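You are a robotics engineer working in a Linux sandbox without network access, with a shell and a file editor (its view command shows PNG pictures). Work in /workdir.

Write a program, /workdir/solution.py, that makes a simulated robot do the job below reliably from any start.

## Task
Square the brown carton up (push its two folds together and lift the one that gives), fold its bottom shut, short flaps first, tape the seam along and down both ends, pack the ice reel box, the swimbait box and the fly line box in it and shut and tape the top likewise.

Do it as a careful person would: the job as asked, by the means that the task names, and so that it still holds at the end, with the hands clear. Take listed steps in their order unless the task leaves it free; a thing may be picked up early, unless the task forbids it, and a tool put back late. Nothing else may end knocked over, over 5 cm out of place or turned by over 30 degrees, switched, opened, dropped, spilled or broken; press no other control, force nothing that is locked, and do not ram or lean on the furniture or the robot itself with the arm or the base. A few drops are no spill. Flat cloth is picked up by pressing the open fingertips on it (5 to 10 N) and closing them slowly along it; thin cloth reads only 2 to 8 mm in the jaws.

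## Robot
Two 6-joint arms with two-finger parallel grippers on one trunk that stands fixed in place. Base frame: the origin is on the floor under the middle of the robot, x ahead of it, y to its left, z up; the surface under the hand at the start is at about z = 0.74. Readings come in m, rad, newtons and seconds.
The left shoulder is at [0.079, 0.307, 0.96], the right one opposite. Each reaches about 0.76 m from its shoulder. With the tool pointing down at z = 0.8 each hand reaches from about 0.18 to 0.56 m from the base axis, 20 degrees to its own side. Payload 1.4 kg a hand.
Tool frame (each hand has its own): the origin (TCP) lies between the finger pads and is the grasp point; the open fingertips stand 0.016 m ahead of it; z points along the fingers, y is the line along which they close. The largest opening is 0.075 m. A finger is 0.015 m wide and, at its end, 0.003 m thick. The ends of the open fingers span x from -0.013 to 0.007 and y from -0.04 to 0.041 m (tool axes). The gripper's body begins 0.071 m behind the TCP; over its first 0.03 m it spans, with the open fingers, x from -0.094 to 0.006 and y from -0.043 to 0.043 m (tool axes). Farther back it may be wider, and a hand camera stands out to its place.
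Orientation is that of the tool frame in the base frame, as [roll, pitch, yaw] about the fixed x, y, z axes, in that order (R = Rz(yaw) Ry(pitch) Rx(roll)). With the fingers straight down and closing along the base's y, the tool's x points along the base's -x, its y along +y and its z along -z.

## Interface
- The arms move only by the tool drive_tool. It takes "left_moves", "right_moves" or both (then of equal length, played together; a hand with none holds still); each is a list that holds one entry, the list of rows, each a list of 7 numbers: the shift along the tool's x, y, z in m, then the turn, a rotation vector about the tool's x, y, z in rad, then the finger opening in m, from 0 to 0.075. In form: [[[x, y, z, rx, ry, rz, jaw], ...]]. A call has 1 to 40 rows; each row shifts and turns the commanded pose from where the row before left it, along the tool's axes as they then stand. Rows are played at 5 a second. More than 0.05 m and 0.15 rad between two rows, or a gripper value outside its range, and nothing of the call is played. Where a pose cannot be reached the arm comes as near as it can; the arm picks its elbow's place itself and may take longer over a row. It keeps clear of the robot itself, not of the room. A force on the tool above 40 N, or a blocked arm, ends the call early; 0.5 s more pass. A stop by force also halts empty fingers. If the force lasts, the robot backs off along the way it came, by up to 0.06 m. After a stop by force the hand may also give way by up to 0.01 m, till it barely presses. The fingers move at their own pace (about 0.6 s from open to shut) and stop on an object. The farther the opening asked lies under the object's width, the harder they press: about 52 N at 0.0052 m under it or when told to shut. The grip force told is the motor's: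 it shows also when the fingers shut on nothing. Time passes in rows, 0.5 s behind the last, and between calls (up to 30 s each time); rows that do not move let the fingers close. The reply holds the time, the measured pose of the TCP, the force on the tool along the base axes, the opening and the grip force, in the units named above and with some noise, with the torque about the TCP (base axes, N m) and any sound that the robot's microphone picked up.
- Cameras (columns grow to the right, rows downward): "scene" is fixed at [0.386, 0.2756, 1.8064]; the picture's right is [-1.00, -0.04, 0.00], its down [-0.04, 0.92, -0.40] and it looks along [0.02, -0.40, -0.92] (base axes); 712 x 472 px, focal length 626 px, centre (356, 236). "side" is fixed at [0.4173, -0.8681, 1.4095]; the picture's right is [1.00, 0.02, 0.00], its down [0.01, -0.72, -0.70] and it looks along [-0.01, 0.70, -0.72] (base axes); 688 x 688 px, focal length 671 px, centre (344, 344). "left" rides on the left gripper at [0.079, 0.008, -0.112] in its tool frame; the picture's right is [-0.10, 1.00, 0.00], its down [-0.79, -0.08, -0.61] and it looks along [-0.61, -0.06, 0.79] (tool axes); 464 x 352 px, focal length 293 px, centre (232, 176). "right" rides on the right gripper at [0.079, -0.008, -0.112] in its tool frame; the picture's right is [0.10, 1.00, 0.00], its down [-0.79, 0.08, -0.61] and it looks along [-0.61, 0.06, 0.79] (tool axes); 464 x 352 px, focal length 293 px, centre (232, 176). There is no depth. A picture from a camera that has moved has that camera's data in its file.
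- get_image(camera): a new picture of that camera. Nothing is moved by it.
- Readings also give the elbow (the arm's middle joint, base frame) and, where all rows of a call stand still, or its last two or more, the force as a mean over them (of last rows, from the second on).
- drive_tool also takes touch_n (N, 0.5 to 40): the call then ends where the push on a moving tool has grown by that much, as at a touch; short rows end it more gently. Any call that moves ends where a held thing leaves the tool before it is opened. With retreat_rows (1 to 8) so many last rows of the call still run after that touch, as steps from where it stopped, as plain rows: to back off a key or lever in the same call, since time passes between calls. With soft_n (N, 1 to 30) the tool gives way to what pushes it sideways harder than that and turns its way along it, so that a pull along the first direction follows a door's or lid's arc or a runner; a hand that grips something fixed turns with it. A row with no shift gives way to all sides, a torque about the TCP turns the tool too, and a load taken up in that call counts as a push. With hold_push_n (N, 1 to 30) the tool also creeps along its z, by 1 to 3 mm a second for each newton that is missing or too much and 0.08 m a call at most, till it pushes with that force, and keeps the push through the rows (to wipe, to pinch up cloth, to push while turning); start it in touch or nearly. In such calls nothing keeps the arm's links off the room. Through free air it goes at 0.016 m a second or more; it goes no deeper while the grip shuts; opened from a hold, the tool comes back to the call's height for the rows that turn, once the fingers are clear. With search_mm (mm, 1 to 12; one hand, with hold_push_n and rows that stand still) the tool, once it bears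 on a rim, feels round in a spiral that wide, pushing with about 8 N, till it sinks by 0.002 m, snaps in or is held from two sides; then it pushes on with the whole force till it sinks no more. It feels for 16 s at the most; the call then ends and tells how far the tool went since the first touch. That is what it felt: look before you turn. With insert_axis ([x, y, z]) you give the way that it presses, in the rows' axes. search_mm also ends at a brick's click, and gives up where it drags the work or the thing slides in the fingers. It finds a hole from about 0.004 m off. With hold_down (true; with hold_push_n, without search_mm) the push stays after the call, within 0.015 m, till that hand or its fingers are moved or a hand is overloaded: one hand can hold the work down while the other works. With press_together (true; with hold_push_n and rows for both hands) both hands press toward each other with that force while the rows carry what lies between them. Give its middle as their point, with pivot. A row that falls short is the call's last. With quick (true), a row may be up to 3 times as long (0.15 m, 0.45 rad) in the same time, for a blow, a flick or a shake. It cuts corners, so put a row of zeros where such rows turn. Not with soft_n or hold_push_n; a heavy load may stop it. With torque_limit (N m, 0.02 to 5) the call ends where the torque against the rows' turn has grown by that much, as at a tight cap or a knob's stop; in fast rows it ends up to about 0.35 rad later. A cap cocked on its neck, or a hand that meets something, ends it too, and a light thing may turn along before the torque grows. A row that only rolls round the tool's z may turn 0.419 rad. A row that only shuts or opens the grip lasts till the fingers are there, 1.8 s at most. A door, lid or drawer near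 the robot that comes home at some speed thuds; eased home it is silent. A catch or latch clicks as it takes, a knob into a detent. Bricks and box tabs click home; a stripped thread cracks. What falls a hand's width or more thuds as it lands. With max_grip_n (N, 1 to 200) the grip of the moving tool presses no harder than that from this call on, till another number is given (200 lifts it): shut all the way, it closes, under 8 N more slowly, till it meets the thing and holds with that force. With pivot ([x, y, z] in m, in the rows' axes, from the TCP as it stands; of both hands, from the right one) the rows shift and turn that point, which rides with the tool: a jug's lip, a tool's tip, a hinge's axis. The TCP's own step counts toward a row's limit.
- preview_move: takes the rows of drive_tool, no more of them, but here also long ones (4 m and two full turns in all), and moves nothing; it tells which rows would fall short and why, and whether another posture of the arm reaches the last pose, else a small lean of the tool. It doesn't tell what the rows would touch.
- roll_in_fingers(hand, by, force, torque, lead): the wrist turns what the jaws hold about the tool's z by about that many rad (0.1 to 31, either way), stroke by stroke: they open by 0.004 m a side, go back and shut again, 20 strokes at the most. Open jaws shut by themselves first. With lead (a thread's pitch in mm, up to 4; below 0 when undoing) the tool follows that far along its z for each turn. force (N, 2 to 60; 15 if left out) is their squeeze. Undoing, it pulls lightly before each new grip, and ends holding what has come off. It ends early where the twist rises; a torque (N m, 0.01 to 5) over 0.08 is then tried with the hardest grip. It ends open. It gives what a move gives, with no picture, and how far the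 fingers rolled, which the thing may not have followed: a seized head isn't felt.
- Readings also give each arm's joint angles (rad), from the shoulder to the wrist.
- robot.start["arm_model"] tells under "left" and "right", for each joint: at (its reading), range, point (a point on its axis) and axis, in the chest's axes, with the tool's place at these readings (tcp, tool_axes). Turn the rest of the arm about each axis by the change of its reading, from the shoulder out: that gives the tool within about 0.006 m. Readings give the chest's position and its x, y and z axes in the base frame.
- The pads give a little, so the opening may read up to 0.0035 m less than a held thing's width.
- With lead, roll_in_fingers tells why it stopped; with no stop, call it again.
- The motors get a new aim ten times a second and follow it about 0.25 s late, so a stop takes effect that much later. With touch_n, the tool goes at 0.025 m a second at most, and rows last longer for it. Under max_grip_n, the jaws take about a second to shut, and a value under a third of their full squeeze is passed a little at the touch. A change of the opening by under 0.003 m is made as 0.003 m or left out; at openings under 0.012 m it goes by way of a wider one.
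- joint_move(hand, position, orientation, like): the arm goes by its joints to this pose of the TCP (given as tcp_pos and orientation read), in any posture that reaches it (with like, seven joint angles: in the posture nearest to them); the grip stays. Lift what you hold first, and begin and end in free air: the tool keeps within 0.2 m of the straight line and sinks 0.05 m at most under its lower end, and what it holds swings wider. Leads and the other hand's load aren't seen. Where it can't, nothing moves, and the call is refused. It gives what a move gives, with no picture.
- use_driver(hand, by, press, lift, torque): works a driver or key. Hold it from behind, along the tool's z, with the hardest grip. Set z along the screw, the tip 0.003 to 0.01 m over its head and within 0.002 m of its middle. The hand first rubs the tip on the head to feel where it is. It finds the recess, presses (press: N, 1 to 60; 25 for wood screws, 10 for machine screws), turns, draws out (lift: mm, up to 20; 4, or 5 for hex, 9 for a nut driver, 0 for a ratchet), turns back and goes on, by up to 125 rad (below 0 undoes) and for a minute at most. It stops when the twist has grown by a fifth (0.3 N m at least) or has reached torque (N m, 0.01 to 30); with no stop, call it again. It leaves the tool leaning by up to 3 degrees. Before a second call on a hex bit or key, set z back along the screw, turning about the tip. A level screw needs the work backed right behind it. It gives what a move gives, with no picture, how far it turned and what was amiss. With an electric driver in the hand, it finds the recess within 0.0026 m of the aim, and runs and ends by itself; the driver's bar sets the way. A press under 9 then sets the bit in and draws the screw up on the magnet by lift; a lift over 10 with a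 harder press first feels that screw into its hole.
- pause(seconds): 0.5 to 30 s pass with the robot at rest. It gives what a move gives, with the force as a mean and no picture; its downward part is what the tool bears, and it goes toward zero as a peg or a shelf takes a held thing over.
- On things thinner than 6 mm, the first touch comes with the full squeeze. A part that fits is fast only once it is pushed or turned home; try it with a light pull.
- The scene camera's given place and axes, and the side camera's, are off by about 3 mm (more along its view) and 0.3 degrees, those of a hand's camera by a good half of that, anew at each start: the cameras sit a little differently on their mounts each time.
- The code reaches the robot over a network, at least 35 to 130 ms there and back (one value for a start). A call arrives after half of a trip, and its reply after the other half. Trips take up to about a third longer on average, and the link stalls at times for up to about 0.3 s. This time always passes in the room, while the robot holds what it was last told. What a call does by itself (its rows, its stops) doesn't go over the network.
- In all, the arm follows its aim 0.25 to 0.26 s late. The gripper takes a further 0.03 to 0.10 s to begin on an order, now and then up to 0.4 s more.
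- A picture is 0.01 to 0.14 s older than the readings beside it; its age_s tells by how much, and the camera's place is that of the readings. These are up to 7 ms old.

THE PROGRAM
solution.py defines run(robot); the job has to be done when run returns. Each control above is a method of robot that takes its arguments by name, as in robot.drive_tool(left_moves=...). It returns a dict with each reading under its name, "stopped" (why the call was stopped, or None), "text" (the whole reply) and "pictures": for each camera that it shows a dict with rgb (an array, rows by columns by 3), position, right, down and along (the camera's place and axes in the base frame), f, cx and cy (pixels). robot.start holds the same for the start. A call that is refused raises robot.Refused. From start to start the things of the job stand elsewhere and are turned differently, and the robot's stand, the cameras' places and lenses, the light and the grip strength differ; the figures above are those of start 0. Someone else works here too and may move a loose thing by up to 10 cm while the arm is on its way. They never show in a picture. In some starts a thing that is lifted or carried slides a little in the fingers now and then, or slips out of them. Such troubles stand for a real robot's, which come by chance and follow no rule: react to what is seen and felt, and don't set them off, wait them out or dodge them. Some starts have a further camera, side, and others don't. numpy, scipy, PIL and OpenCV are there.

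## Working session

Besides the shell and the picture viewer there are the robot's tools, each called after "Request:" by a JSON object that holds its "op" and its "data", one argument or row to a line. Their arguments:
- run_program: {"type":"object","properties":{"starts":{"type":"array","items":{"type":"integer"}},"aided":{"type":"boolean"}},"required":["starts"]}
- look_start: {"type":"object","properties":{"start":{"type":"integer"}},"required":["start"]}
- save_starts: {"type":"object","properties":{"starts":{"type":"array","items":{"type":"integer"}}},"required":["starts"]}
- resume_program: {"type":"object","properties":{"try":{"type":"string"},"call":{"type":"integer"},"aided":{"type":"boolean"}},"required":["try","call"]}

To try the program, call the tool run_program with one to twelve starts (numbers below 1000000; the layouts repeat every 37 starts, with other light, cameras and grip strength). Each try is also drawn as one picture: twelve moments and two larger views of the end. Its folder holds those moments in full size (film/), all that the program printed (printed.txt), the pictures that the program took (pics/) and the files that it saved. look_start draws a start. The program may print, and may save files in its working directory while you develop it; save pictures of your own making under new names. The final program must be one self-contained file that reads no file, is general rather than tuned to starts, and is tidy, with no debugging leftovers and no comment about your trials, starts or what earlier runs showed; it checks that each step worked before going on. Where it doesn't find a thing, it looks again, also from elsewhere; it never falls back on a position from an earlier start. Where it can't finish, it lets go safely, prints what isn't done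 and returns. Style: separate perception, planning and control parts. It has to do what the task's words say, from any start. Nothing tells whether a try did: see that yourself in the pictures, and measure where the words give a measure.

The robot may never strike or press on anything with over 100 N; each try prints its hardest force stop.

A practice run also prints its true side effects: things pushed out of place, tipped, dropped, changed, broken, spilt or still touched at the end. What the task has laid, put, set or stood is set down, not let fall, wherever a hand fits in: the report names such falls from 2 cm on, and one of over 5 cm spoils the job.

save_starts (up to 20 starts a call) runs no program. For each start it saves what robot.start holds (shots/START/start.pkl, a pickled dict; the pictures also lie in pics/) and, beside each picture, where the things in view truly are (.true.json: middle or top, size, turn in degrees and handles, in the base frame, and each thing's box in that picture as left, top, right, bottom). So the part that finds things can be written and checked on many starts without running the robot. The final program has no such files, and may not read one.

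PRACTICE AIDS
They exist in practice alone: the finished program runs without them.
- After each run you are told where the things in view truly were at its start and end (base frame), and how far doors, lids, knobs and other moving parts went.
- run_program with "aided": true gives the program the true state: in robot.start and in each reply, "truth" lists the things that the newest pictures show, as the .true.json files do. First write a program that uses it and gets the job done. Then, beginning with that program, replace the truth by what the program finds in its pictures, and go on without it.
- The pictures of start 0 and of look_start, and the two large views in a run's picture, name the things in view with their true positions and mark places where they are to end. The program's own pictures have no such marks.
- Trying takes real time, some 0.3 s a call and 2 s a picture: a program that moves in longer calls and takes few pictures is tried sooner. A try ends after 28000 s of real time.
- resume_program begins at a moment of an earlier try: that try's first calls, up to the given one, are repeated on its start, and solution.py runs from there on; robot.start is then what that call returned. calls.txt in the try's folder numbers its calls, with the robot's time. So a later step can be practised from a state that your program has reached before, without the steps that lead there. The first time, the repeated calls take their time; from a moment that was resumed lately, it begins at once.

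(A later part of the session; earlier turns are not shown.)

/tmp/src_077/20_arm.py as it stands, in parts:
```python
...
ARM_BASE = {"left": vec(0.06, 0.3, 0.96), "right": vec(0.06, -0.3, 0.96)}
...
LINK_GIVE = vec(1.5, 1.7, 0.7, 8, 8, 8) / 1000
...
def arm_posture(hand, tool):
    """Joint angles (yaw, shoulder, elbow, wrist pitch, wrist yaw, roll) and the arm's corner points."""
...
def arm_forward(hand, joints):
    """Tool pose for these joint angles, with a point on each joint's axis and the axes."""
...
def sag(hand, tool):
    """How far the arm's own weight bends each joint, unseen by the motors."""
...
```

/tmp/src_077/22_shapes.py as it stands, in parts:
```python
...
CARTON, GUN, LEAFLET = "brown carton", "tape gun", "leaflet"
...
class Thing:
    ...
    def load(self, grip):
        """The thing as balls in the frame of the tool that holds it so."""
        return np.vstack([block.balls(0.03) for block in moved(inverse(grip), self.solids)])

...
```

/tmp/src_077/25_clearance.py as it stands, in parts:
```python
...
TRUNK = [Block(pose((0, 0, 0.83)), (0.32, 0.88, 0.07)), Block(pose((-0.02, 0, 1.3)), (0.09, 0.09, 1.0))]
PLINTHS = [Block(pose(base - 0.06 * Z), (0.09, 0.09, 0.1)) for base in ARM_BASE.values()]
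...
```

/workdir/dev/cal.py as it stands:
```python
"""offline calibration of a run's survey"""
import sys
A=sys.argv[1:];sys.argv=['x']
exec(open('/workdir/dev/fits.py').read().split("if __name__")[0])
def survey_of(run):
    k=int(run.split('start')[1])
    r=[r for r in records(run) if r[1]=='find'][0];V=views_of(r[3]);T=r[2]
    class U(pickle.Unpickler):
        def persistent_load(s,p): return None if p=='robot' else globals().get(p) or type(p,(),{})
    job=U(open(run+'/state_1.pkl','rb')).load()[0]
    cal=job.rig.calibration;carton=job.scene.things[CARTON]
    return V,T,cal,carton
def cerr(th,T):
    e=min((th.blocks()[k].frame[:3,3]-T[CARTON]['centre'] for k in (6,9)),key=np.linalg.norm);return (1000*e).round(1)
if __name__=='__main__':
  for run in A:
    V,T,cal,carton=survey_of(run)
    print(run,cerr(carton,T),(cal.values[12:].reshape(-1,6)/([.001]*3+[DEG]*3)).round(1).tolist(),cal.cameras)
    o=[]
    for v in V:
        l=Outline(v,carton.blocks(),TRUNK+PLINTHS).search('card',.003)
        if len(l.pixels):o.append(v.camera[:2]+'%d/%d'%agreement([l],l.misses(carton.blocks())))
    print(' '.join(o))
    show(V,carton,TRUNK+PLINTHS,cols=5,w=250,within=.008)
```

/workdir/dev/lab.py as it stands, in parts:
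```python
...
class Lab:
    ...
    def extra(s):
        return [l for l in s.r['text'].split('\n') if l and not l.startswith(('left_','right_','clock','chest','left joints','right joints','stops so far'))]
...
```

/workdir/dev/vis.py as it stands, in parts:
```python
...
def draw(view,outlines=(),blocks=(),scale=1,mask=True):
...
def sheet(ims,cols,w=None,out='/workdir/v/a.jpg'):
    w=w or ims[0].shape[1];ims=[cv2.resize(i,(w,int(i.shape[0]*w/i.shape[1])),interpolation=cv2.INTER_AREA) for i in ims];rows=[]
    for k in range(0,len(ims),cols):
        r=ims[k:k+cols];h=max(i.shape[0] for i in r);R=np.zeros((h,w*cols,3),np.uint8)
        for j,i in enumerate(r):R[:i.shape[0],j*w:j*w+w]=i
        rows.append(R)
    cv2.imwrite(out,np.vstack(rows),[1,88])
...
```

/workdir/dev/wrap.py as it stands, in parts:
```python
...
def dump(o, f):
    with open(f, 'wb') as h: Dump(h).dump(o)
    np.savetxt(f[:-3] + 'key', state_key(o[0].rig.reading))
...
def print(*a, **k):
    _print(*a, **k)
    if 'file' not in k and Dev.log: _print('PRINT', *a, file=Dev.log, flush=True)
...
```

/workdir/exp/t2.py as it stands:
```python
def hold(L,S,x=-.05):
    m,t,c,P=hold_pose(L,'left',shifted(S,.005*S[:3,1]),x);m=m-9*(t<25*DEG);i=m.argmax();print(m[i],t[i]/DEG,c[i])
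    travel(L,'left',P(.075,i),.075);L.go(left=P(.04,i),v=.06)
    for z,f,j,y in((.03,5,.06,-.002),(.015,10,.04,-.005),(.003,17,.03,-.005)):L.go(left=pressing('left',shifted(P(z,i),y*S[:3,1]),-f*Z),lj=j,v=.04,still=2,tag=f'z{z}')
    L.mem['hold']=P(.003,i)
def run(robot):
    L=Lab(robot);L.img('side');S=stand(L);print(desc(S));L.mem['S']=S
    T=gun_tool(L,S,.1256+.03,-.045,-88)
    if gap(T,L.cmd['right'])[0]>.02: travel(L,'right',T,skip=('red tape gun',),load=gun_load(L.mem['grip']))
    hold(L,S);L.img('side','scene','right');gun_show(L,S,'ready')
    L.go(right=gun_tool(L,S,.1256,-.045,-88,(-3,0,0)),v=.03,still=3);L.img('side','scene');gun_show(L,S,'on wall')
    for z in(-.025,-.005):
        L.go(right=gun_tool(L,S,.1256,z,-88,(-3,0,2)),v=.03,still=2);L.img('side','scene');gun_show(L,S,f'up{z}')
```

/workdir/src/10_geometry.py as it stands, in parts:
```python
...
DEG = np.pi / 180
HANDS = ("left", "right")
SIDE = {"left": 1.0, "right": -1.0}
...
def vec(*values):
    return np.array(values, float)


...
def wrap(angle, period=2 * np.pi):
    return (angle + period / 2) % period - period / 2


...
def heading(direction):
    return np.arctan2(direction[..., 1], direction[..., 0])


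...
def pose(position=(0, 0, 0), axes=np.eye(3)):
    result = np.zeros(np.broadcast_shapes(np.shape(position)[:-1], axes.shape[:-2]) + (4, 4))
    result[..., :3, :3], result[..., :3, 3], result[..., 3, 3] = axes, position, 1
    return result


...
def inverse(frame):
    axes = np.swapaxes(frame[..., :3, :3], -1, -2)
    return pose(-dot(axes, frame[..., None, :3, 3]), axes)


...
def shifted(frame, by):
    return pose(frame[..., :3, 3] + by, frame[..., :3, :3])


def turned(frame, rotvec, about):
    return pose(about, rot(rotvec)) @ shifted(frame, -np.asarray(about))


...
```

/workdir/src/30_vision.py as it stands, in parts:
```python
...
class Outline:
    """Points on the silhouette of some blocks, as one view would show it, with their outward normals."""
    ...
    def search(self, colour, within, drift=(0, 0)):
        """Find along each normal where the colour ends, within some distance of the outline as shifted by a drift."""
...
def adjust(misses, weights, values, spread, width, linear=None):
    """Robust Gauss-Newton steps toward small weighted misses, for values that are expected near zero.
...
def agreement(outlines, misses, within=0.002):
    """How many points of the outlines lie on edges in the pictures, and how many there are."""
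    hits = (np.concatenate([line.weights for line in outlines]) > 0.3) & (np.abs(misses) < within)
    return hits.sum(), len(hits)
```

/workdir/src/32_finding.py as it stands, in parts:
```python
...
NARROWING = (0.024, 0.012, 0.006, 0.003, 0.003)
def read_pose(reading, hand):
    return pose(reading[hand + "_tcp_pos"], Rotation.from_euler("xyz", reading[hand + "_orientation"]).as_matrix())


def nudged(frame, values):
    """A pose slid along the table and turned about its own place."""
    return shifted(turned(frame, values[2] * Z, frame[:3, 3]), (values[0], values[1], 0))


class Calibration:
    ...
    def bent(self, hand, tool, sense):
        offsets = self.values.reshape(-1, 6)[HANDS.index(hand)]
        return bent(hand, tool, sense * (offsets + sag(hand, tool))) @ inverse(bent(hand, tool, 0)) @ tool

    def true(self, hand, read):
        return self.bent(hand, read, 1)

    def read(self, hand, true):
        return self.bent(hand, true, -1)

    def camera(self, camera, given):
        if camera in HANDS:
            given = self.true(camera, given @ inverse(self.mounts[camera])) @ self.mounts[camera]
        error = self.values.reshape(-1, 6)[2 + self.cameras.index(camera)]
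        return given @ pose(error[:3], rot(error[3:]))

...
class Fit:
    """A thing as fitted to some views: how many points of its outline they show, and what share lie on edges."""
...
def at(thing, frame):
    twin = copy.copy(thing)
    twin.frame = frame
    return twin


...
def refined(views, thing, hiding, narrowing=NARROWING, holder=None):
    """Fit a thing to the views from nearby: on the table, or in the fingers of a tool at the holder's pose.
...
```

```bash
cd /workdir && cat > /tmp/t.py <<'E'
import sys
B=sys.argv[1:]
exec(open('/workdir/dev/cal.py').read().split("if __name__=='__main__':\n  for")[0])
def fit(self, views, carton, hiding, sched, place, extra):
    start=carton.frame; n=len(self.values)
    ex=np.concatenate([np.tile(extra[0],12)*np.tile([0,1,1,1,1,0],2)+1e-6,np.tile(extra[1]*DEG,12)*np.tile([0,0,1,1,1,1],2)+1e-6,[extra[2]+1e-6]*2])
    spread=np.concatenate([self.doubt,place,ex]); values=np.zeros(len(spread));E=[np.zeros(26)];use=spread>1e-5
    def bent_(hand, tool, sense):
        k=6*HANDS.index(hand);s=sag(hand,tool)
        return bent(hand, tool, sense * (self.values[k:k+6] + s*(1+E[0][k:k+6])+np.tanh(s/LINK_GIVE/.05)*E[0][12+k:18+k])) @ inverse(bent(hand, tool, 0)) @ tool
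    self.bent=bent_
    for v in views:v.f0=getattr(v,'f0',v.focal)
    def misses(t):
        trial=np.zeros(len(spread));trial[use]=t
        self.values, carton.frame = trial[:n], nudged(start, trial[n:n+3]);E[0]=trial[n+3:]
        blocks = carton.blocks()
        for view in views:
            view.frame = self.camera(view.camera, view.given)
            if view.camera in HANDS: view.focal=view.f0*(1+E[0][24+HANDS.index(view.camera)])
        return np.concatenate([line.misses(blocks) for line in lines])
    values=values[use]
    for within in sched:
        lines = [Outline(view, carton.blocks(), hiding).search("card", within) for view in views]
        weights = 0.05 * np.concatenate([line.weights*(1 if line.view.camera in HANDS else 3) for line in lines])
        values = adjust(misses, weights, values, spread[use], within / 3)
        m=misses(values)
    return Fit(carton, *agreement(lines, m)),E[0]
for run in B:
    V,T,cal,carton=survey_of(run)
    cal.values*=0
    for v in V:v.frame=cal.camera(v.camera,v.given)
    rough=refined([v for v in V if v.camera not in HANDS],carton,TRUNK,(.03,)+NARROWING).thing
    print(run)
    for name,a in dict(plain=(0,0,0),sag=(1,0,0),lash=(0,.5,0),focal=(0,0,.03)).items():
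        cal.values=cal.values*0;cal.__dict__.pop('bent',0)
        for v in V:v.frame=cal.camera(v.camera,v.given)
        f,E=fit(cal,V,at(rough,rough.frame),TRUNK+PLINTHS,(.036,.036,.024,.024,.016,.012,.008,.006,.004,.003),vec(.004,.004,.015),a)
        print('  ',name,f.hits,cerr(f.thing,T)[:2],(cal.values[:12]/DEG).round(1),{'sag':E[:12].round(1),'lash':(E[12:24]/DEG).round(1),'focal':E[24:].round(3)}.get(name,''))
E
(python3 /tmp/t.py runs/077_start{4,3} > /tmp/a.txt &  python3 /tmp/t.py runs/077_start{2,5} > /tmp/b.txt; wait); cat /tmp/a.txt /tmp/b.txt | sed -E 's/ +/ /g'
```

```text
runs/077_start4
 plain 861 [2. 1.8] [ 0.5 0.4 -0.8 0.8 0.3 7.6 0.7 0.1 0.3 1.1 0.4 0.1] 
 sag 907 [1.7 2.1] [ 0.3 0.6 -0.9 0.7 0.4 7.4 0.6 0.3 0.3 1. 0.6 -0.1] [ 0. -0.2 -0.3 0.6 -0.3 0. 0. -0.5 0.1 0.3 -0.1 0. ]
 lash 925 [-0.6 2.5] [ 0.4 0.3 -0.3 0.3 0.1 7.3 -0. -0.9 -0.3 3. -0.3 -2.4] [ 0. 0. -0.1 0. 0. 0. 0. 0. -0.1 0.4 -0.9 0. ]
 focal 881 [2.1 2.6] [ 0.6 0.2 -0.6 0.8 0.2 7.6 0.4 0.2 0.4 1.2 1.1 -0.4] [0.004 0.011]
runs/077_start3
 plain 1299 [ 0.1 -3.5] [-0.1 -1.3 0.9 -1.6 -0.3 -1. -0.4 -0.4 0. 1.3 -0.8 -1.2] 
 sag 1390 [-0.2 -2.8] [-0.1 -1.1 0.8 -1.2 -0.4 -1. -0.6 0. -0.3 1.5 -0.5 -1.3] [ 0. -0.2 0.1 -0.3 0.2 0. 0. -0.7 -0.1 0.1 -0.1 0. ]
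 lash 1416 [-0.7 -2. ] [-0. -1.5 0.8 -1.3 -0.4 -1. -0.8 -0.5 -0.2 1.6 0.2 -1.3] [ 0. 0. 0.2 0. 0.1 0. 0. 0. -0. 0.1 -0.6 0. ]
 focal 1429 [ 0.7 -2.1] [ 0. -1.3 0.9 -1.5 -0.4 -1. -0.5 -1. 0.4 1.3 -0.7 -1.4] [-0.008 0.021]
runs/077_start2
 plain 1321 [3.3 3. ] [ 1. 0.1 0.1 -0.5 -0.5 -1.5 0.1 -0.4 -0.5 -0.8 0.9 -0.5] 
 sag 1363 [2.6 2.7] [ 0.9 0.3 0.1 -0.6 -0.4 -1.6 0.2 -0.5 -0.6 -0.7 0.8 -0.5] [ 0. -0.3 0.1 0.4 -0.2 0. 0. 0.4 -0.1 0.4 0.4 0. ]
 lash 1347 [2.1 2.2] [ 0.9 0.1 0. -0.6 -0.5 -1.6 0.1 -0.4 -0.4 -0.7 0.9 -0.6] [ 0. 0. 0. 0.2 0. 0. 0. 0. -0.1 0.1 0.1 0. ]
 focal 1328 [1.4 2.4] [ 0.9 -0.1 0.3 -0.5 -0.6 -1.4 0.1 -0.2 0. -1.3 0.8 -0.5] [ 0.005 -0.015]
runs/077_start5
 plain 1300 [4.1 0.6] [-0. -0.7 0.4 -2.3 -0.3 0.6 -0.3 -1.5 0.3 -1.6 1.7 -4.6] 
 sag 1305 [4.2 0.2] [-0.1 -0.3 0.2 -2.3 -0.2 0.6 -0.3 -1.3 0.3 -1.6 1.7 -4.5] [ 0. -0.7 -0.1 0.5 -0. 0. 0. -0.2 0.1 0. -0. 0. ]
 lash 1307 [4.3 0.6] [-0. -0.7 0.3 -2.2 -0.3 0.6 -0.3 -1.4 0.4 -1.8 1.7 -4.6] [ 0. 0. 0.1 -0.1 -0. 0. 0. 0. 0.1 -0. -0.1 0. ]
 focal 1319 [ 4.7 -0. ] [-0. -1. 0.5 -2.2 -0.2 0.8 -0.5 -1.5 0.3 -1.6 1.6 -4.4] [ 0.011 -0.005]
```

```bash
cd /workdir && cat > /tmp/t.py <<'E'
import sys
B=sys.argv[1:]
exec(open('/workdir/dev/cal.py').read().split("if __name__=='__main__':\n  for")[0])
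V,T,cal,carton=survey_of('runs/077_start4')
e=min((carton.blocks()[k].frame[:3,3]-T[CARTON]['centre'] for k in (6,9)),key=np.linalg.norm)
a=wrap(heading(carton.frame[:3,0])-heading(np.array(T['front bottom flap']['axis'])),np.pi)
carton=at(carton,nudged(carton.frame,(-e[0],-e[1],-a)));blocks=carton.blocks()
cal.values*=0;cal.values[:12]=vec(-.2,.3,-1.2,1.5,1.2,8.3,-.2,.8,-.3,1.5,0,-1.5)*DEG
ims=[]
for v in V:
    v.frame=cal.camera(v.camera,v.given)
    f=refined([v],carton,TRUNK,(.03,)+NARROWING);print(v.camera,f.hits,f.shown,cerr(f.thing,T)[:2],round(wrap(heading(f.thing.frame[:3,0])-heading(carton.frame[:3,0]),np.pi)/DEG,1),json.load(open(v.file[:-4]+'.json')).get('age_s'),v.frame[:3,3],v.frame[:3,2].round(2))
    if os.path.basename(v.file)[:3] in ('025','034','039','043'): ims.append(draw(v,[Outline(v,blocks,TRUNK)],(),1,False))
sheet(ims,2,464)
E
python3 /tmp/t.py
```

```text
scene 124 141 [7.7 1.4] 0.2 0.132 [ 0.152 -0.96   1.069] [ 0.27  0.92 -0.27]
side 111 140 [1.  4.4] 0.2 0.108 [-0.27  -1.364  1.753] [ 0.42  0.7  -0.58]
right 92 130 [ -3.2 -11.6] 0.2 0.118 [ 0.202 -0.491  1.092] [ 0.67  0.05 -0.74]
left 30 69 [-20.   12.9] -1.1 0.127 [0.216 0.389 1.02 ] [ 0.6  -0.57 -0.56]
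left 52 125 [-6.1  7.5] 1.2 0.119 [0.394 0.045 0.894] [-0.26 -0.93 -0.26]
left 42 99 [-2.8  0.6] 1.1 0.121 [0.443 0.057 0.925] [-0.33 -0.8  -0.5 ]
left 40 109 [-1.1  1.8] 3.6 0.138 [0.259 0.066 0.829] [ 0.12 -0.99 -0.07]
left 148 191 [-1.4  3. ] -0.2 0.132 [ 0.286 -0.081  1.007] [ 0.29 -0.53 -0.8 ]
left 49 85 [-2.8 -3.6] 2.6 0.118 [0.158 0.032 0.95 ] [ 0.67 -0.71 -0.22]
right 105 136 [ -2.7 -11.1] 0.8 0.117 [ 0.172 -0.486  1.045] [ 0.48  0.59 -0.65]
right 51 120 [-7.4  7.8] -0.1 0.132 [ 0.213 -0.068  0.912] [ 0.64 -0.57 -0.51]
right 72 132 [-21.    8.1] 0.4 0.133 [0.337 0.024 1.07 ] [ 0.04 -0.43 -0.9 ]
right 101 135 [-6.1  4.1] -0.4 0.114 [ 0.214 -0.265  1.075] [ 0.58  0.21 -0.79]
right 109 156 [ 2.5 -8.1] 0.7 0.129 [ 0.272 -0.265  1.182] [ 0.16 -0.17 -0.97]
```

View /workdir/v/a.jpg

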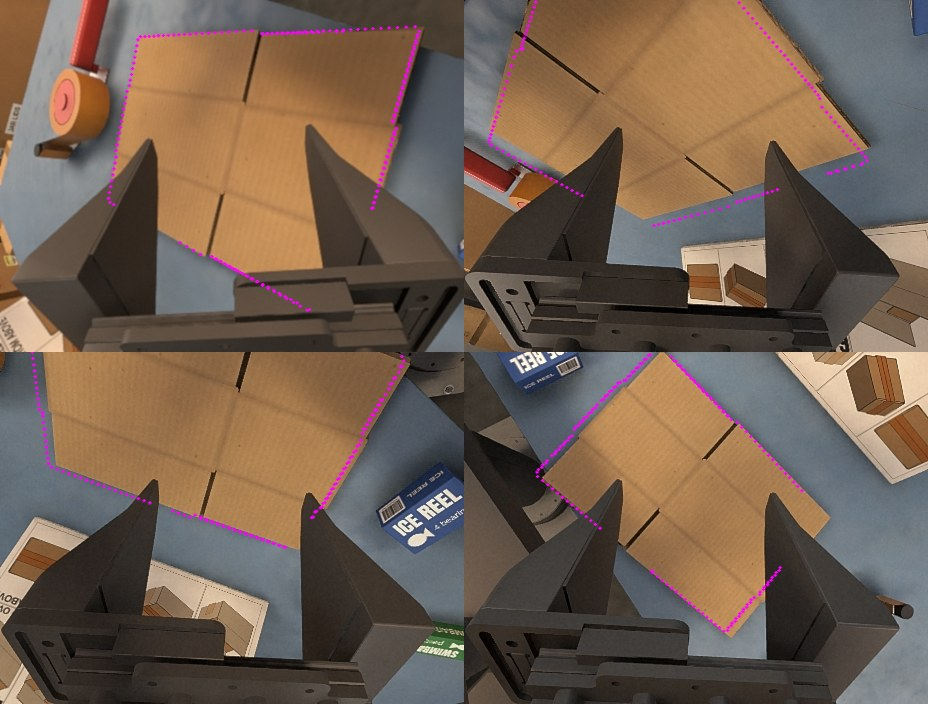

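```bash
cd /workdir && cat > /tmp/t.py <<'E'
import sys
B=sys.argv[1:]
exec(open('/workdir/dev/cal.py').read().split("if __name__=='__main__':\n  for")[0])
L0=(UPPER_ARM,FOREARM,WRIST_LINK)
def fit(self, views, carton, hiding, sched, place, extra):
    start=carton.frame; n=len(self.values)
    ex=np.concatenate([np.full(12,extra[0]),np.full(6,extra[1]),np.full(6,extra[2]),np.full(4,extra[3])])+1e-7
    spread=np.concatenate([self.doubt,place,ex]); values=np.zeros(len(spread));E=[np.zeros(28)];use=spread>1e-5
    def bent_(hand, tool, sense):
        global UPPER_ARM,FOREARM,WRIST_LINK
        h=HANDS.index(hand);k=6*h;s=sag(hand,tool);q=arm_posture(hand,tool)[0];t0=arm_forward(hand,q)[0]
        UPPER_ARM,FOREARM,WRIST_LINK=L0+E[0][18+3*h:21+3*h]
        t=arm_forward(hand,q+self.values[k:k+6]+s+E[0][k:k+6]*(q-(0,.3,1.9,.6,0,0)))[0]
        UPPER_ARM,FOREARM,WRIST_LINK=L0
        t=turned(t,vec(*E[0][24+2*h:26+2*h],0),ARM_BASE[hand])
        return shifted(t,E[0][12+3*h:15+3*h]) @ inverse(t0) @ tool
    self.bent=bent_
    def misses(t):
        trial=np.zeros(len(spread));trial[use]=t
        self.values, carton.frame = trial[:n], nudged(start, trial[n:n+3]);E[0]=trial[n+3:]
        blocks = carton.blocks()
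        for view in views: view.frame = self.camera(view.camera, view.given)
        return np.concatenate([line.misses(blocks) for line in lines])
    values=values[use]
    for within in sched:
        lines = [Outline(view, carton.blocks(), hiding).search("card", within) for view in views]
        weights = 0.05 * np.concatenate([line.weights*(1 if line.view.camera in HANDS else 3) for line in lines])
        values = adjust(misses, weights, values, spread[use], within / 3)
        m=misses(values)
    return Fit(carton, *agreement(lines, m)),E[0]
for run in B:
    V,T,cal,carton=survey_of(run)
    cal.values*=0
    for v in V:v.frame=cal.camera(v.camera,v.given)
    rough=refined([v for v in V if v.camera not in HANDS],carton,TRUNK,(.03,)+NARROWING).thing
    print(run)
    for name,a in dict(gain=(.02,0,0,0),base=(0,.01,0,0),link=(0,0,.005,0),tilt=(0,0,0,.02)).items():
        cal.values=cal.values*0;cal.__dict__.pop('bent',0)
        for v in V:v.frame=cal.camera(v.camera,v.given)
        f,E=fit(cal,V,at(rough,rough.frame),TRUNK+PLINTHS,(.036,.036,.024,.024,.016,.012,.008,.006,.004,.003),vec(.004,.004,.015),a)
        print('  ',name,f.hits,cerr(f.thing,T)[:2],(cal.values[:12]/DEG).round(1),{'gain':(100*E[:12]).round(1),'base':(1000*E[12:18]).round(1),'link':(1000*E[18:24]).round(1),'tilt':(E[24:]/DEG).round(1)}.get(name,''))
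E
(python3 /tmp/t.py runs/077_start{4,3,0} > /tmp/a.txt &  python3 /tmp/t.py runs/077_start{2,5,1} > /tmp/b.txt; wait); cat /tmp/a.txt /tmp/b.txt | sed -E 's/ +/ /g'
```

```text
runs/077_start4
 gain 1085 [0.1 1.7] [ 0.2 0.3 -0.9 0.8 0.5 7.3 0.4 -0.1 -0.3 1.2 -0.6 -1.6] [-0.1 -0. 0.1 -0.3 0.2 0.1 -1.3 -1.9 -0.5 1.4 3.4 1. ]
 base 1265 [3.4 2.3] [ 0.2 -0.2 -0.3 0.9 0.1 7.4 0.3 -0.7 0.4 3.6 -0.8 -0.8] [ 7. -1.1 -2.5 21.1 5.8 0.4]
 link 1037 [0.5 3.2] [ 0.1 0.1 -0.5 1. 0.8 7.6 -0.2 -0.8 -0.1 3. 0.3 -1.5] [ 2.3 2.8 -3. 3.5 -1.9 -6. ]
 tilt 978 [1.5 3. ] [ 0.4 0.2 -0.3 0.4 0.1 7.2 0.1 -0.1 0.4 2.8 -0.2 -1.5] [ 0.2 -0.5 0.9 -1.8]
runs/077_start3
 gain 1492 [ 0.2 -2.2] [ 0.1 -1.5 0.8 -1.1 -0.4 -1. -0.5 0.2 -0.5 1.4 0.1 -1.5] [ 0.1 0.3 0.2 0.3 -0.4 -0.3 -0.8 -1.2 -0.1 0.1 1.2 0.3]
 base 1439 [-0.9 0.5] [ 0.1 -0.7 0.6 -1.9 -0.2 -0.9 -0.2 -0.6 0.9 1.2 0.1 -0.8] [-4.7 4.3 2.3 7.1 2.1 4.9]
 link 1352 [-1.1 -1. ] [-0. -0.9 0.9 -2. -0.2 -1. -0.3 -0.4 -0.2 1.8 0.1 -0.9] [-1.8 -2.4 -1.7 4.1 3.3 -4.4]
 tilt 1380 [-0.4 -2.9] [-0.2 -1.4 1.1 -1.5 -0.4 -1.1 -0.5 0.4 0.5 1. 0.1 -0.9] [ 0.1 -0.2 0.1 -1.3]
runs/077_start0
 gain 1405 [ 2.5 -0.2] [ 0.1 -0.9 0.5 -0.9 -1.5 -1.9 0.1 -1. -0.2 -0.5 0.8 -0.7] [-0.3 0.4 0.1 0.1 -0.7 0. -0.4 0.5 0.2 -0.6 0.3 0.5]
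 base 1386 [1.4 4.1] [ 0.2 -0.4 0. -1.1 -1.6 -1.9 -0.1 -0.9 0.5 -1.3 0.9 -1. ] [-1.6 7.6 -0.1 -0.1 4.8 4.7]
 link 1386 [1.3 0.9] [ 0.2 -0.5 0.2 -1.3 -1.5 -1.9 0.1 -1.1 0.3 -0.9 1. -0.8] [-3.6 -1.4 -2. 0.8 0.3 -2.6]
 tilt 1438 [ 3.4 -0.2] [ 0.3 -0.4 0.1 -0.7 -1.7 -2.2 -0.1 -0.4 0.6 -1.6 0.9 -1.1] [ 0. -0.3 0. -0.8]
runs/077_start2
 gain 1354 [1.3 1.9] [ 0.2 0.2 0.1 -0.7 -0.4 -1.7 0.2 -0.4 -0.8 0.1 0.8 -0.4] [-1.2 -0.7 0.2 -0.8 -0.1 -0.3 0.1 0.1 -1.1 -1.3 -0.9 -0. ]
 base 1310 [-1. 3.7] [ 0.3 0.1 0.2 -0.4 -0.7 -1.8 0. -0. -0.5 -1.2 0.8 -0.5] [ 5.3 4.2 0.1 -6.3 1.2 3.9]
 link 1325 [3.2 2.9] [ 0.9 -0. 0.3 -0.5 -0.4 -1.6 0.2 -0.3 -0.5 -0.8 0.8 -0.4] [ 1.2 0.5 0.8 -1.1 0.4 -1.7]
 tilt 1351 [3.4 3.4] [ 0.9 0.1 0.1 -0.4 -0.7 -1.9 0.2 -0.4 -0.5 -0.8 0.9 -0.4] [ 0.3 -0.7 0.1 0. ]
runs/077_start5
 gain 1322 [ 4.6 -0.2] [-0. -0.5 -0.2 -1.9 -0.1 0.6 -0.3 -1.2 0.2 -1.5 1.7 -4.6] [ 0.3 -0.8 0.3 -0.1 0.4 0.4 -0.3 0.8 -0.1 -0.7 -0.1 0.2]
 base 1325 [ 0.6 -1.1] [ 0.1 -0.3 0.6 -2.6 -0.2 0.9 -0.4 -0.9 -0.1 -1.7 1.8 -4.7] [-4.1 -3.1 3.3 -6.6 -1.4 1.2]
 link 1352 [4.4 0.8] [-0.1 -0.1 0.2 -2.4 -0.2 0.9 -0.3 -0.7 0.3 -2.4 1.6 -4.4] [ 1.7 0.5 -2.2 0.7 -3. -1.7]
 tilt 1347 [5.5 1.2] [-0.1 -0.3 0.5 -2.5 -0.2 0.7 -0.3 -0.9 0.5 -2.1 1.7 -4.6] [ 0.1 -0.6 0.2 -0.4]
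runs/077_start1
 gain 1354 [-1.7 1.4] [-0.1 0. -0. 0.3 1.4 2.3 0.3 -1.1 0.3 -0.1 -0.8 -2.2] [ 0. 0. -0.6 -0. 0.6 -0.1 -1.3 -0.7 0. -0.3 0.7 -0.7]
 base 1320 [-1.7 3.8] [-0.1 -0.2 0.3 0.2 1.2 2.6 0.3 -1.1 0.3 0.3 -1.1 -1.9] [ 1.7 2.5 1.9 1.9 7. -0.4]
 link 1349 [-4.3 0.1] [-0.1 0.1 0. 0.2 1.1 2.2 0.5 -1.2 0.8 -0.2 -0.9 -2.1] [ 0.9 -2.6 1.7 2.2 -0.4 0.1]
 tilt 1354 [-3. 0.5] [-0.1 -0.3 0.2 0.4 1.1 2.2 0.5 -0.6 0.9 -0.3 -1. -2.1] [ 0.1 -0.3 0.3 -0.8]
```

```bash
cd /workdir && python3 - <<'E'
import pickle,numpy as np
for k in (0,4):
    S=pickle.load(open(f'shots/{k}/start.pkl','rb'));m=S['arm_model']['right']
    print(k,str(m)[:420])
E
sed -i 's/np.full(4,extra\[3\])\])+1e-7/np.full(4,extra[3]),np.tile([extra[4]]*3+[extra[5]]*2+[0],2),np.full(12,extra[6]),np.full(12,extra[6])])+1e-7/; s/np.zeros(28)/np.zeros(64)/; s/@ inverse(t0) @ tool/@ pose(E[0][28+k:31+k],rot(E[0][31+k:34+k])) @ inverse(t0) @ tool/; s/+E\[0\]\[k:k+6\]\*/+E[0][40+k:46+k]*np.sin(2*q)+E[0][52+k:58+k]*np.cos(2*q)+E[0][k:k+6]*/' /tmp/t.py
sed -i "s/dict(gain=(.02,0,0,0).*items()/dict(tool=(0,0,0,0,.005,.03,0),basetilt=(0,.01,0,.02,0,0,0),harm=(0,0,0,0,0,0,.01),all=(.007,.005,.002,.008,.002,.005,0)).items()/; s/{'gain':/{'tool':(E[28:40]\/np.tile([.001]*3+[DEG]*3,2)).round(1),'basetilt':np.append(1000*E[12:18],E[24:28]\/DEG).round(1),'gain':/" /tmp/t.py
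(python3 /tmp/t.py runs/077_start{4,0} > /tmp/a.txt &  python3 /tmp/t.py runs/077_start{3,2} > /tmp/b.txt; wait); cat /tmp/a.txt /tmp/b.txt | sed -E 's/ +/ /g'
```

```text
0 {'at': [0.12933, 0.03683, 0.0, 1.89909, 1.20358, 1.56573, 0.12462], 'range': [[-2.58309, 3.01942], [-1.53589, 2.05949], [0.0, 0.0], [0.03491, 3.05433], [-1.53589, 1.53589], [0.03491, 3.10669], [-2.05949, 2.05949]], 'point': [[0.06, -0.3, -0.0409], [0.0798, -0.2974, 0.0], [0.0798, -0.2974, 0.0], [0.0895, -0.2961, 0.2638], [0.3377, -0.2639, 0.2324], [0.377, -0.2588, 0.1585], [0.3379, -0.2637, 0.1231]], 'axis': [[0.0, 0
4 {'at': [-0.08203, 0.1419, 0.0, 1.67744, 1.31598, 1.56556, -0.08639], 'range': [[-2.58309, 3.01942], [-1.53589, 2.05949], [0.0, 0.0], [0.03491, 3.05433], [-1.53589, 1.53589], [0.03491, 3.10669], [-2.05949, 2.05949]], 'point': [[0.06, -0.3, -0.0409], [0.0799, -0.3016, 0.0], [0.0799, -0.3016, 0.0], [0.1171, -0.3047, 0.2613], [0.3685, -0.3253, 0.2592], [0.4083, -0.3286, 0.1855], [0.3692, -0.3252, 0.1499]], 'axis': [[0.0,
runs/077_start4
 tool 930 [1.5 3.4] [ 0.6 0.3 -0.6 0.8 0.1 7.6 0.3 -0.3 0.1 1.2 -0.1 -0.1] [-0.6 -1.1 0.6 -0.4 -0.3 0. -0.9 -3.2 1.1 0.7 1.1 0. ]
 basetilt 1355 [3.8 2.6] [ 0.1 -0.2 -0.1 1. 0.2 7.5 0.4 -0.1 0.4 3.4 -0.7 -0.7] [ 6.7 -2.5 -0.9 18.2 4.1 -4.3 0.2 -0.5 0.3 -1.1]
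 harm 1132 [-2.7 2.7] [ 0.1 0.1 -0.5 1.1 0.6 7.5 0.4 0.5 -0.6 2.3 -1. -1.2] 
 all 1294 [0.2 2.2] [ 0.1 0.1 -0.3 0.8 0.5 7.7 0.5 0.1 0.1 3. -0.7 -0.8] 
runs/077_start0
 tool 1330 [0.2 0.8] [ 0.2 -0.2 0. -0.8 -1.6 -2.1 0. -1.2 -0. -0.6 1. -1.1] [ 3.1 0.4 -4.6 -0. -0.3 0. 4. -0.4 -0.8 -0.2 -0.1 0. ]
 basetilt 1457 [1.5 4.1] [ 0.1 -0.1 -0.2 -0.8 -1.9 -2.2 -0.2 -0.3 0.2 -1.2 0.9 -1. ] [-0.4 8.4 -5.5 -2.9 4.6 -3.5 -0.1 -0.8 -0. -1.1]
 harm 1431 [2.3 0.8] [ 0.4 -0.7 -0.1 -0.1 -1.6 -2.1 -0. -1. -0.1 -0.7 0.6 -0.9] 
 all 1485 [1.8 2.4] [ 0.4 0. -0.1 -1.3 -1.9 -2.2 -0.1 -0.7 0.2 -1. 0.9 -0.9] 
runs/077_start3
 tool 1397 [ 0.1 -1.8] [ 0. -1.3 1. -1.4 -0.4 -0.9 -0.4 -0.7 0.4 1.2 -0.8 -1. ] [ 0.3 1.4 -3.9 -0.1 -0.1 0. -4.3 0.7 4.2 -0.4 0.3 0. ]
 basetilt 1535 [-0.9 0.6] [ 0. -0.7 0.6 -1.7 -0.2 -1.1 -0. -0.5 0.7 1.7 0.4 -0.5] [-4.8 4.4 -0.2 7.5 0. -3.6 0. -0.3 -0.1 -1.1]
 harm 1493 [-0.2 -1.8] [ 0.1 -1.3 0.8 -1.1 -0.4 -1. -0.7 0. -0.4 1.3 0.1 -1.5] 
 all 1576 [-0.7 -0.1] [ 0. -0.8 0.1 -1. -0.4 -1. -0.2 -0.2 0. 1.6 0.3 -0.8] 
runs/077_start2
 tool 1398 [0.8 2. ] [ 0.8 -0.1 0.2 -0.5 -0.5 -1.6 0.1 -0.3 0. -1.2 0.9 -0.6] [-2.3 0.8 0.2 -0.1 0.2 0. 3.5 0.7 -4.7 -0. -0.4 0. ]
 basetilt 1397 [-0.3 4. ] [ 0.5 -0.2 0.5 -0.5 -0.7 -1.9 -0. -0. -0.6 -1. 0.9 -0.5] [ 1.8 1.8 -0.2 -7.3 1.1 0.9 0.3 -0.6 0.1 -0.5]
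 harm 1381 [0.9 1.8] [ 0.4 0. -0.1 -0.3 -0.3 -2. 0.2 -0.3 -0.6 -0.3 0.8 -0.4] 
 all 1394 [-0.4 3.2] [ 0.4 -0.1 0.3 -0.4 -0.5 -1.9 0. -0.2 -0.4 -0.8 0.8 -0.6] 
```

```bash
cd /workdir && cat > /tmp/t.py <<'E'
import sys
B=sys.argv[1:]
exec(open('/workdir/dev/cal.py').read().split("if __name__=='__main__':\n  for")[0])
def fit(self, views, carton, hiding, sched, place, extra,ref):
    start=carton.frame; n=len(self.values)
    ex=np.concatenate([np.full(6,extra[0]),np.full(4,extra[1]),np.tile([0,1,1,1,1,0],2)*extra[2]])+1e-7
    spread=np.concatenate([self.doubt,place,ex]); values=np.zeros(len(spread));E=[np.zeros(22)];use=spread>1e-5
    def bent_(hand, tool, sense):
        h=HANDS.index(hand);k=6*h;G=1+E[0][10+k:16+k]
        t=bent(hand,tool,self.values[k:k+6]+G*sag(hand,tool));r=ref[hand]
        comp=(bent(hand,r,0)-bent(hand,r,self.values[k:k+6]+extra[3]*G*sag(hand,r)))[:3,3]
        t=turned(t,vec(*E[0][6+2*h:8+2*h],0),r[:3,3])
        return shifted(t,comp+E[0][3*h:3+3*h]) @ inverse(bent(hand,tool,0)) @ tool
    self.bent=bent_
    def misses(t):
        trial=np.zeros(len(spread));trial[use]=t
        self.values, carton.frame = trial[:n], nudged(start, trial[n:n+3]);E[0]=trial[n+3:]
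        blocks = carton.blocks()
        for view in views: view.frame = self.camera(view.camera, view.given)
        return np.concatenate([line.misses(blocks) for line in lines])
    values=values[use]
    for within in sched:
        lines = [Outline(view, carton.blocks(), hiding).search("card", within) for view in views]
        weights = 0.15 * np.concatenate([line.weights for line in lines])
        values = adjust(misses, weights, values, spread[use], within / 3)
        m=misses(values)
    return Fit(carton, *agreement(lines, m)),E[0]
for run in B:
    V,T,cal,carton=survey_of(run)
    S=pickle.load(open(f'shots/{run[-1]}/start.pkl','rb'));ref={h:read_pose(S,h) for h in HANDS}
    cal.values*=0
    for v in V:v.frame=cal.camera(v.camera,v.given)
    rough=refined([v for v in V if v.camera not in HANDS],carton,TRUNK,(.03,)+NARROWING).thing
    print(run,[ref[h][:3,3].round(2) for h in HANDS])
    for name,a in dict(b=(.005,0,0,0),tilt=(.005,.015,0,0),sag=(.005,0,.7,0)).items():
        cal.values=cal.values*0;cal.__dict__.pop('bent',0)
        for v in V:v.frame=cal.camera(v.camera,v.given)
        f,E=fit(cal,V,at(rough,rough.frame),TRUNK+PLINTHS,(.036,.024,.016,.012,.008,.005,.003,.003),vec(.01,.01,.03),a,ref)
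        print('  ',name,f.hits,cerr(f.thing,T)[:2],(cal.values[:12]/DEG).round(1) if name=='b' else '',(1000*E[:6]).round(),(E[6:10]/DEG).round(1) if a[1] else '',E[10:].round(1)[[1,2,3,4,7,8,9,10]] if a[2] else '')
E
(python3 /tmp/t.py runs/077_start{4,0,1} > /tmp/a.txt &  python3 /tmp/t.py runs/077_start{3,2,5} > /tmp/b.txt; wait); cat /tmp/a.txt /tmp/b.txt | sed -E 's/ +/ /g; s/array//g'
```

```text
runs/077_start4 [([0.27, 0.01, 0.95]), ([ 0.33, -0.32, 0.98])]
 b 1342 [ 2.2 -0.7] [ 0.5 -0.1 0.4 0.6 0.1 8.3 0.2 -1.5 0.6 4. -0.6 -1. ] [6. 2. 2. 3. 3. 3.] 
 tilt 1397 [ 2.9 -0.4] [5. 3. 2. 2. 1. 2.] [-0.2 -0.5 0.4 -0.9] 
 sag 1345 [ 1.7 -0.8] [6. 3. 2. 3. 2. 4.] [-0.1 0.1 0.2 -0.3 0.2 -0. 0.4 0.1]
runs/077_start0 [([0.3 , 0.4 , 0.95]), ([ 0.29, -0.26, 0.95])]
 b 1466 [-0. 1.5] [ 0.5 -0.1 -0.1 -1.3 -1.7 -1.7 -0.2 -1.1 1.4 -2.2 0.9 -1.2] [ 1. 2. -1. 2. 4. 4.] 
 tilt 1505 [-0.2 2.4] [ 2. 1. -2. 0. 4. -1.] [ 0.1 -0.9 0. -1.2] 
 sag 1464 [-0.1 1.2] [ 1. 3. -0. 2. 4. 4.] [-0.1 -0.1 0.2 0.2 -0.3 -0.1 0.4 -0.1]
runs/077_start1 [([0.33, 0.08, 0.95]), ([ 0.37, -0.25, 0.95])]
 b 1357 [-1.6 1.2] [-0.1 -0. 0.2 0.1 1.1 2.5 0.2 -1.7 1. -0. -0.9 -2.3] [ 2. 6. 1. -1. -1. 4.] 
 tilt 1368 [-1. 1.2] [ 2. 5. 1. -2. -0. 3.] [ 0.2 -0.1 0. -0.9] 
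 sag 1384 [-1.5 1.3] [ 2. 6. 2. -1. -1. 3.] [ 0.1 0.3 -0.2 -0.2 -0.4 0. -0. -0.4]
runs/077_start3 [([0.35, 0.27, 0.95]), ([ 0.27, -0.06, 0.98])]
 b 1481 [-1.5 1.8] [ 0.1 -1.4 0.9 -1.4 -0.4 -0.9 -0.3 -1.1 1.1 1.3 0.5 -1.1] [-1. 3. 2. 2. -5. 5.] 
 tilt 1583 [-0.6 1.5] [-0. 3. 1. -1. -5. 0.] [-0. -0.4 -0.1 -1.2] 
 sag 1504 [-1.5 1.2] [-1. 3. 1. 2. -4. 5.] [-0.7 -0.1 -0.1 0.1 -0.6 0.1 0.2 -0.7]
runs/077_start2 [([0.27, 0.02, 0.95]), ([ 0.33, -0.21, 0.95])]
 b 1357 [-2.7 1.9] [ 0.5 -0. 0.6 -0.7 -0.7 -1.7 -0.1 0.1 -0.5 -1.2 0.8 -0.5] [ 3. -0. -1. -1. 4. 5.] 
 tilt 1451 [-0.9 2.8] [ 1. -1. 0. -2. 3. 1.] [ 0.3 -0.7 0.3 -0.9] 
 sag 1371 [-2.5 2.2] [ 2. -1. -1. -0. 4. 3.] [-0. 0. 0.3 -0.1 0.4 -0. 0.7 0.1]
runs/077_start5 [([0.36, 0.24, 0.95]), ([ 0.27, -0.04, 0.95])]
 b 1394 [ 0.1 -0.9] [ 0.4 -0.2 0.7 -2.9 -0.1 1.1 -0.6 -0.9 0.1 -1.9 1.9 -4.8] [ 2. -3. 1. -3. 2. 6.] 
 tilt 1445 [ 0.8 -1. ] [ 2. -5. 1. -4. 4. 2.] [ 0.2 -0.5 0. -1. ] 
 sag 1427 [ 0.2 -1. ] [ 2. -3. 1. -3. 2. 6.] [-0.2 -0.1 0.4 -0.4 0.2 -0.2 0.1 -0.6]
```

```bash
cd /workdir && python3 - <<'E'
s=open('/tmp/t.py').read()
s=s[:s.index("    for name,a in dict(b=")]+'''    cal.values=cal.values*0
    f,E=fit(cal,V,at(rough,rough.frame),TRUNK+PLINTHS,(.036,.024,.016,.012,.008,.005,.003,.003),vec(.01,.01,.03),(.01,.015,0,0),ref)
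    out={}
    for h in HANDS:
        P=[ref[h]]+[pose((x,SIDE[h]*y,z),np.diag([-1.,1,-1])) for x in (.3,.37,.45) for y in (.05,.15,.3) for z in (.78,.86,.95)]
        out[h]=np.array([(cal.true(h,p)-p)[:3,3] for p in P])
    pickle.dump(out,open(f'/tmp/o{run[-1]}.pkl','wb'))
'''
open('/tmp/t2.py','w').write(s)
E
(python3 /tmp/t2.py runs/077_start{4,0,1} > /tmp/a.txt &  python3 /tmp/t2.py runs/077_start{3,2,5} > /tmp/b.txt; wait); python3 - <<'E'
import pickle,numpy as np
np.set_printoptions(precision=1,suppress=True,linewidth=200)
O=np.array([pickle.load(open(f'/tmp/o{k}.pkl','rb'))[h] for k in range(6) for h in ('left','right')])*1000
names=['start']+[(x,y,z) for x in (.3,.37,.45) for y in (.05,.15,.3) for z in (.78,.86,.95)]
sd=O.std(0);order=np.argsort((sd**2).sum(1))
for i in list(order[:6])+[0,order[-1]]:print(names[i],O[:,i].mean(0),sd[i])
E
```

```text
(0.37, 0.3, 0.86) [-0.2  1.8 -1.8] [2.2 2.7 1.2]
(0.45, 0.3, 0.86) [-0.2  1.9 -2.6] [2.2 2.6 1.4]
(0.37, 0.3, 0.95) [-0.3  1.6 -2. ] [2.3 2.7 1.1]
(0.45, 0.3, 0.95) [ 0.1  1.7 -2.6] [2.3 2.6 1.4]
(0.3, 0.3, 0.86) [-0.1  1.7 -1.6] [2.2 2.8 1.3]
(0.3, 0.3, 0.95) [-0.4  1.6 -1.9] [2.3 2.8 1.2]
start [ 0.4  2.  -2.8] [3.3 4.1 1.2]
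(0.3, 0.05, 0.78) [ 0.7  0.9 -2.9] [3.5 6.1 1.1]
```

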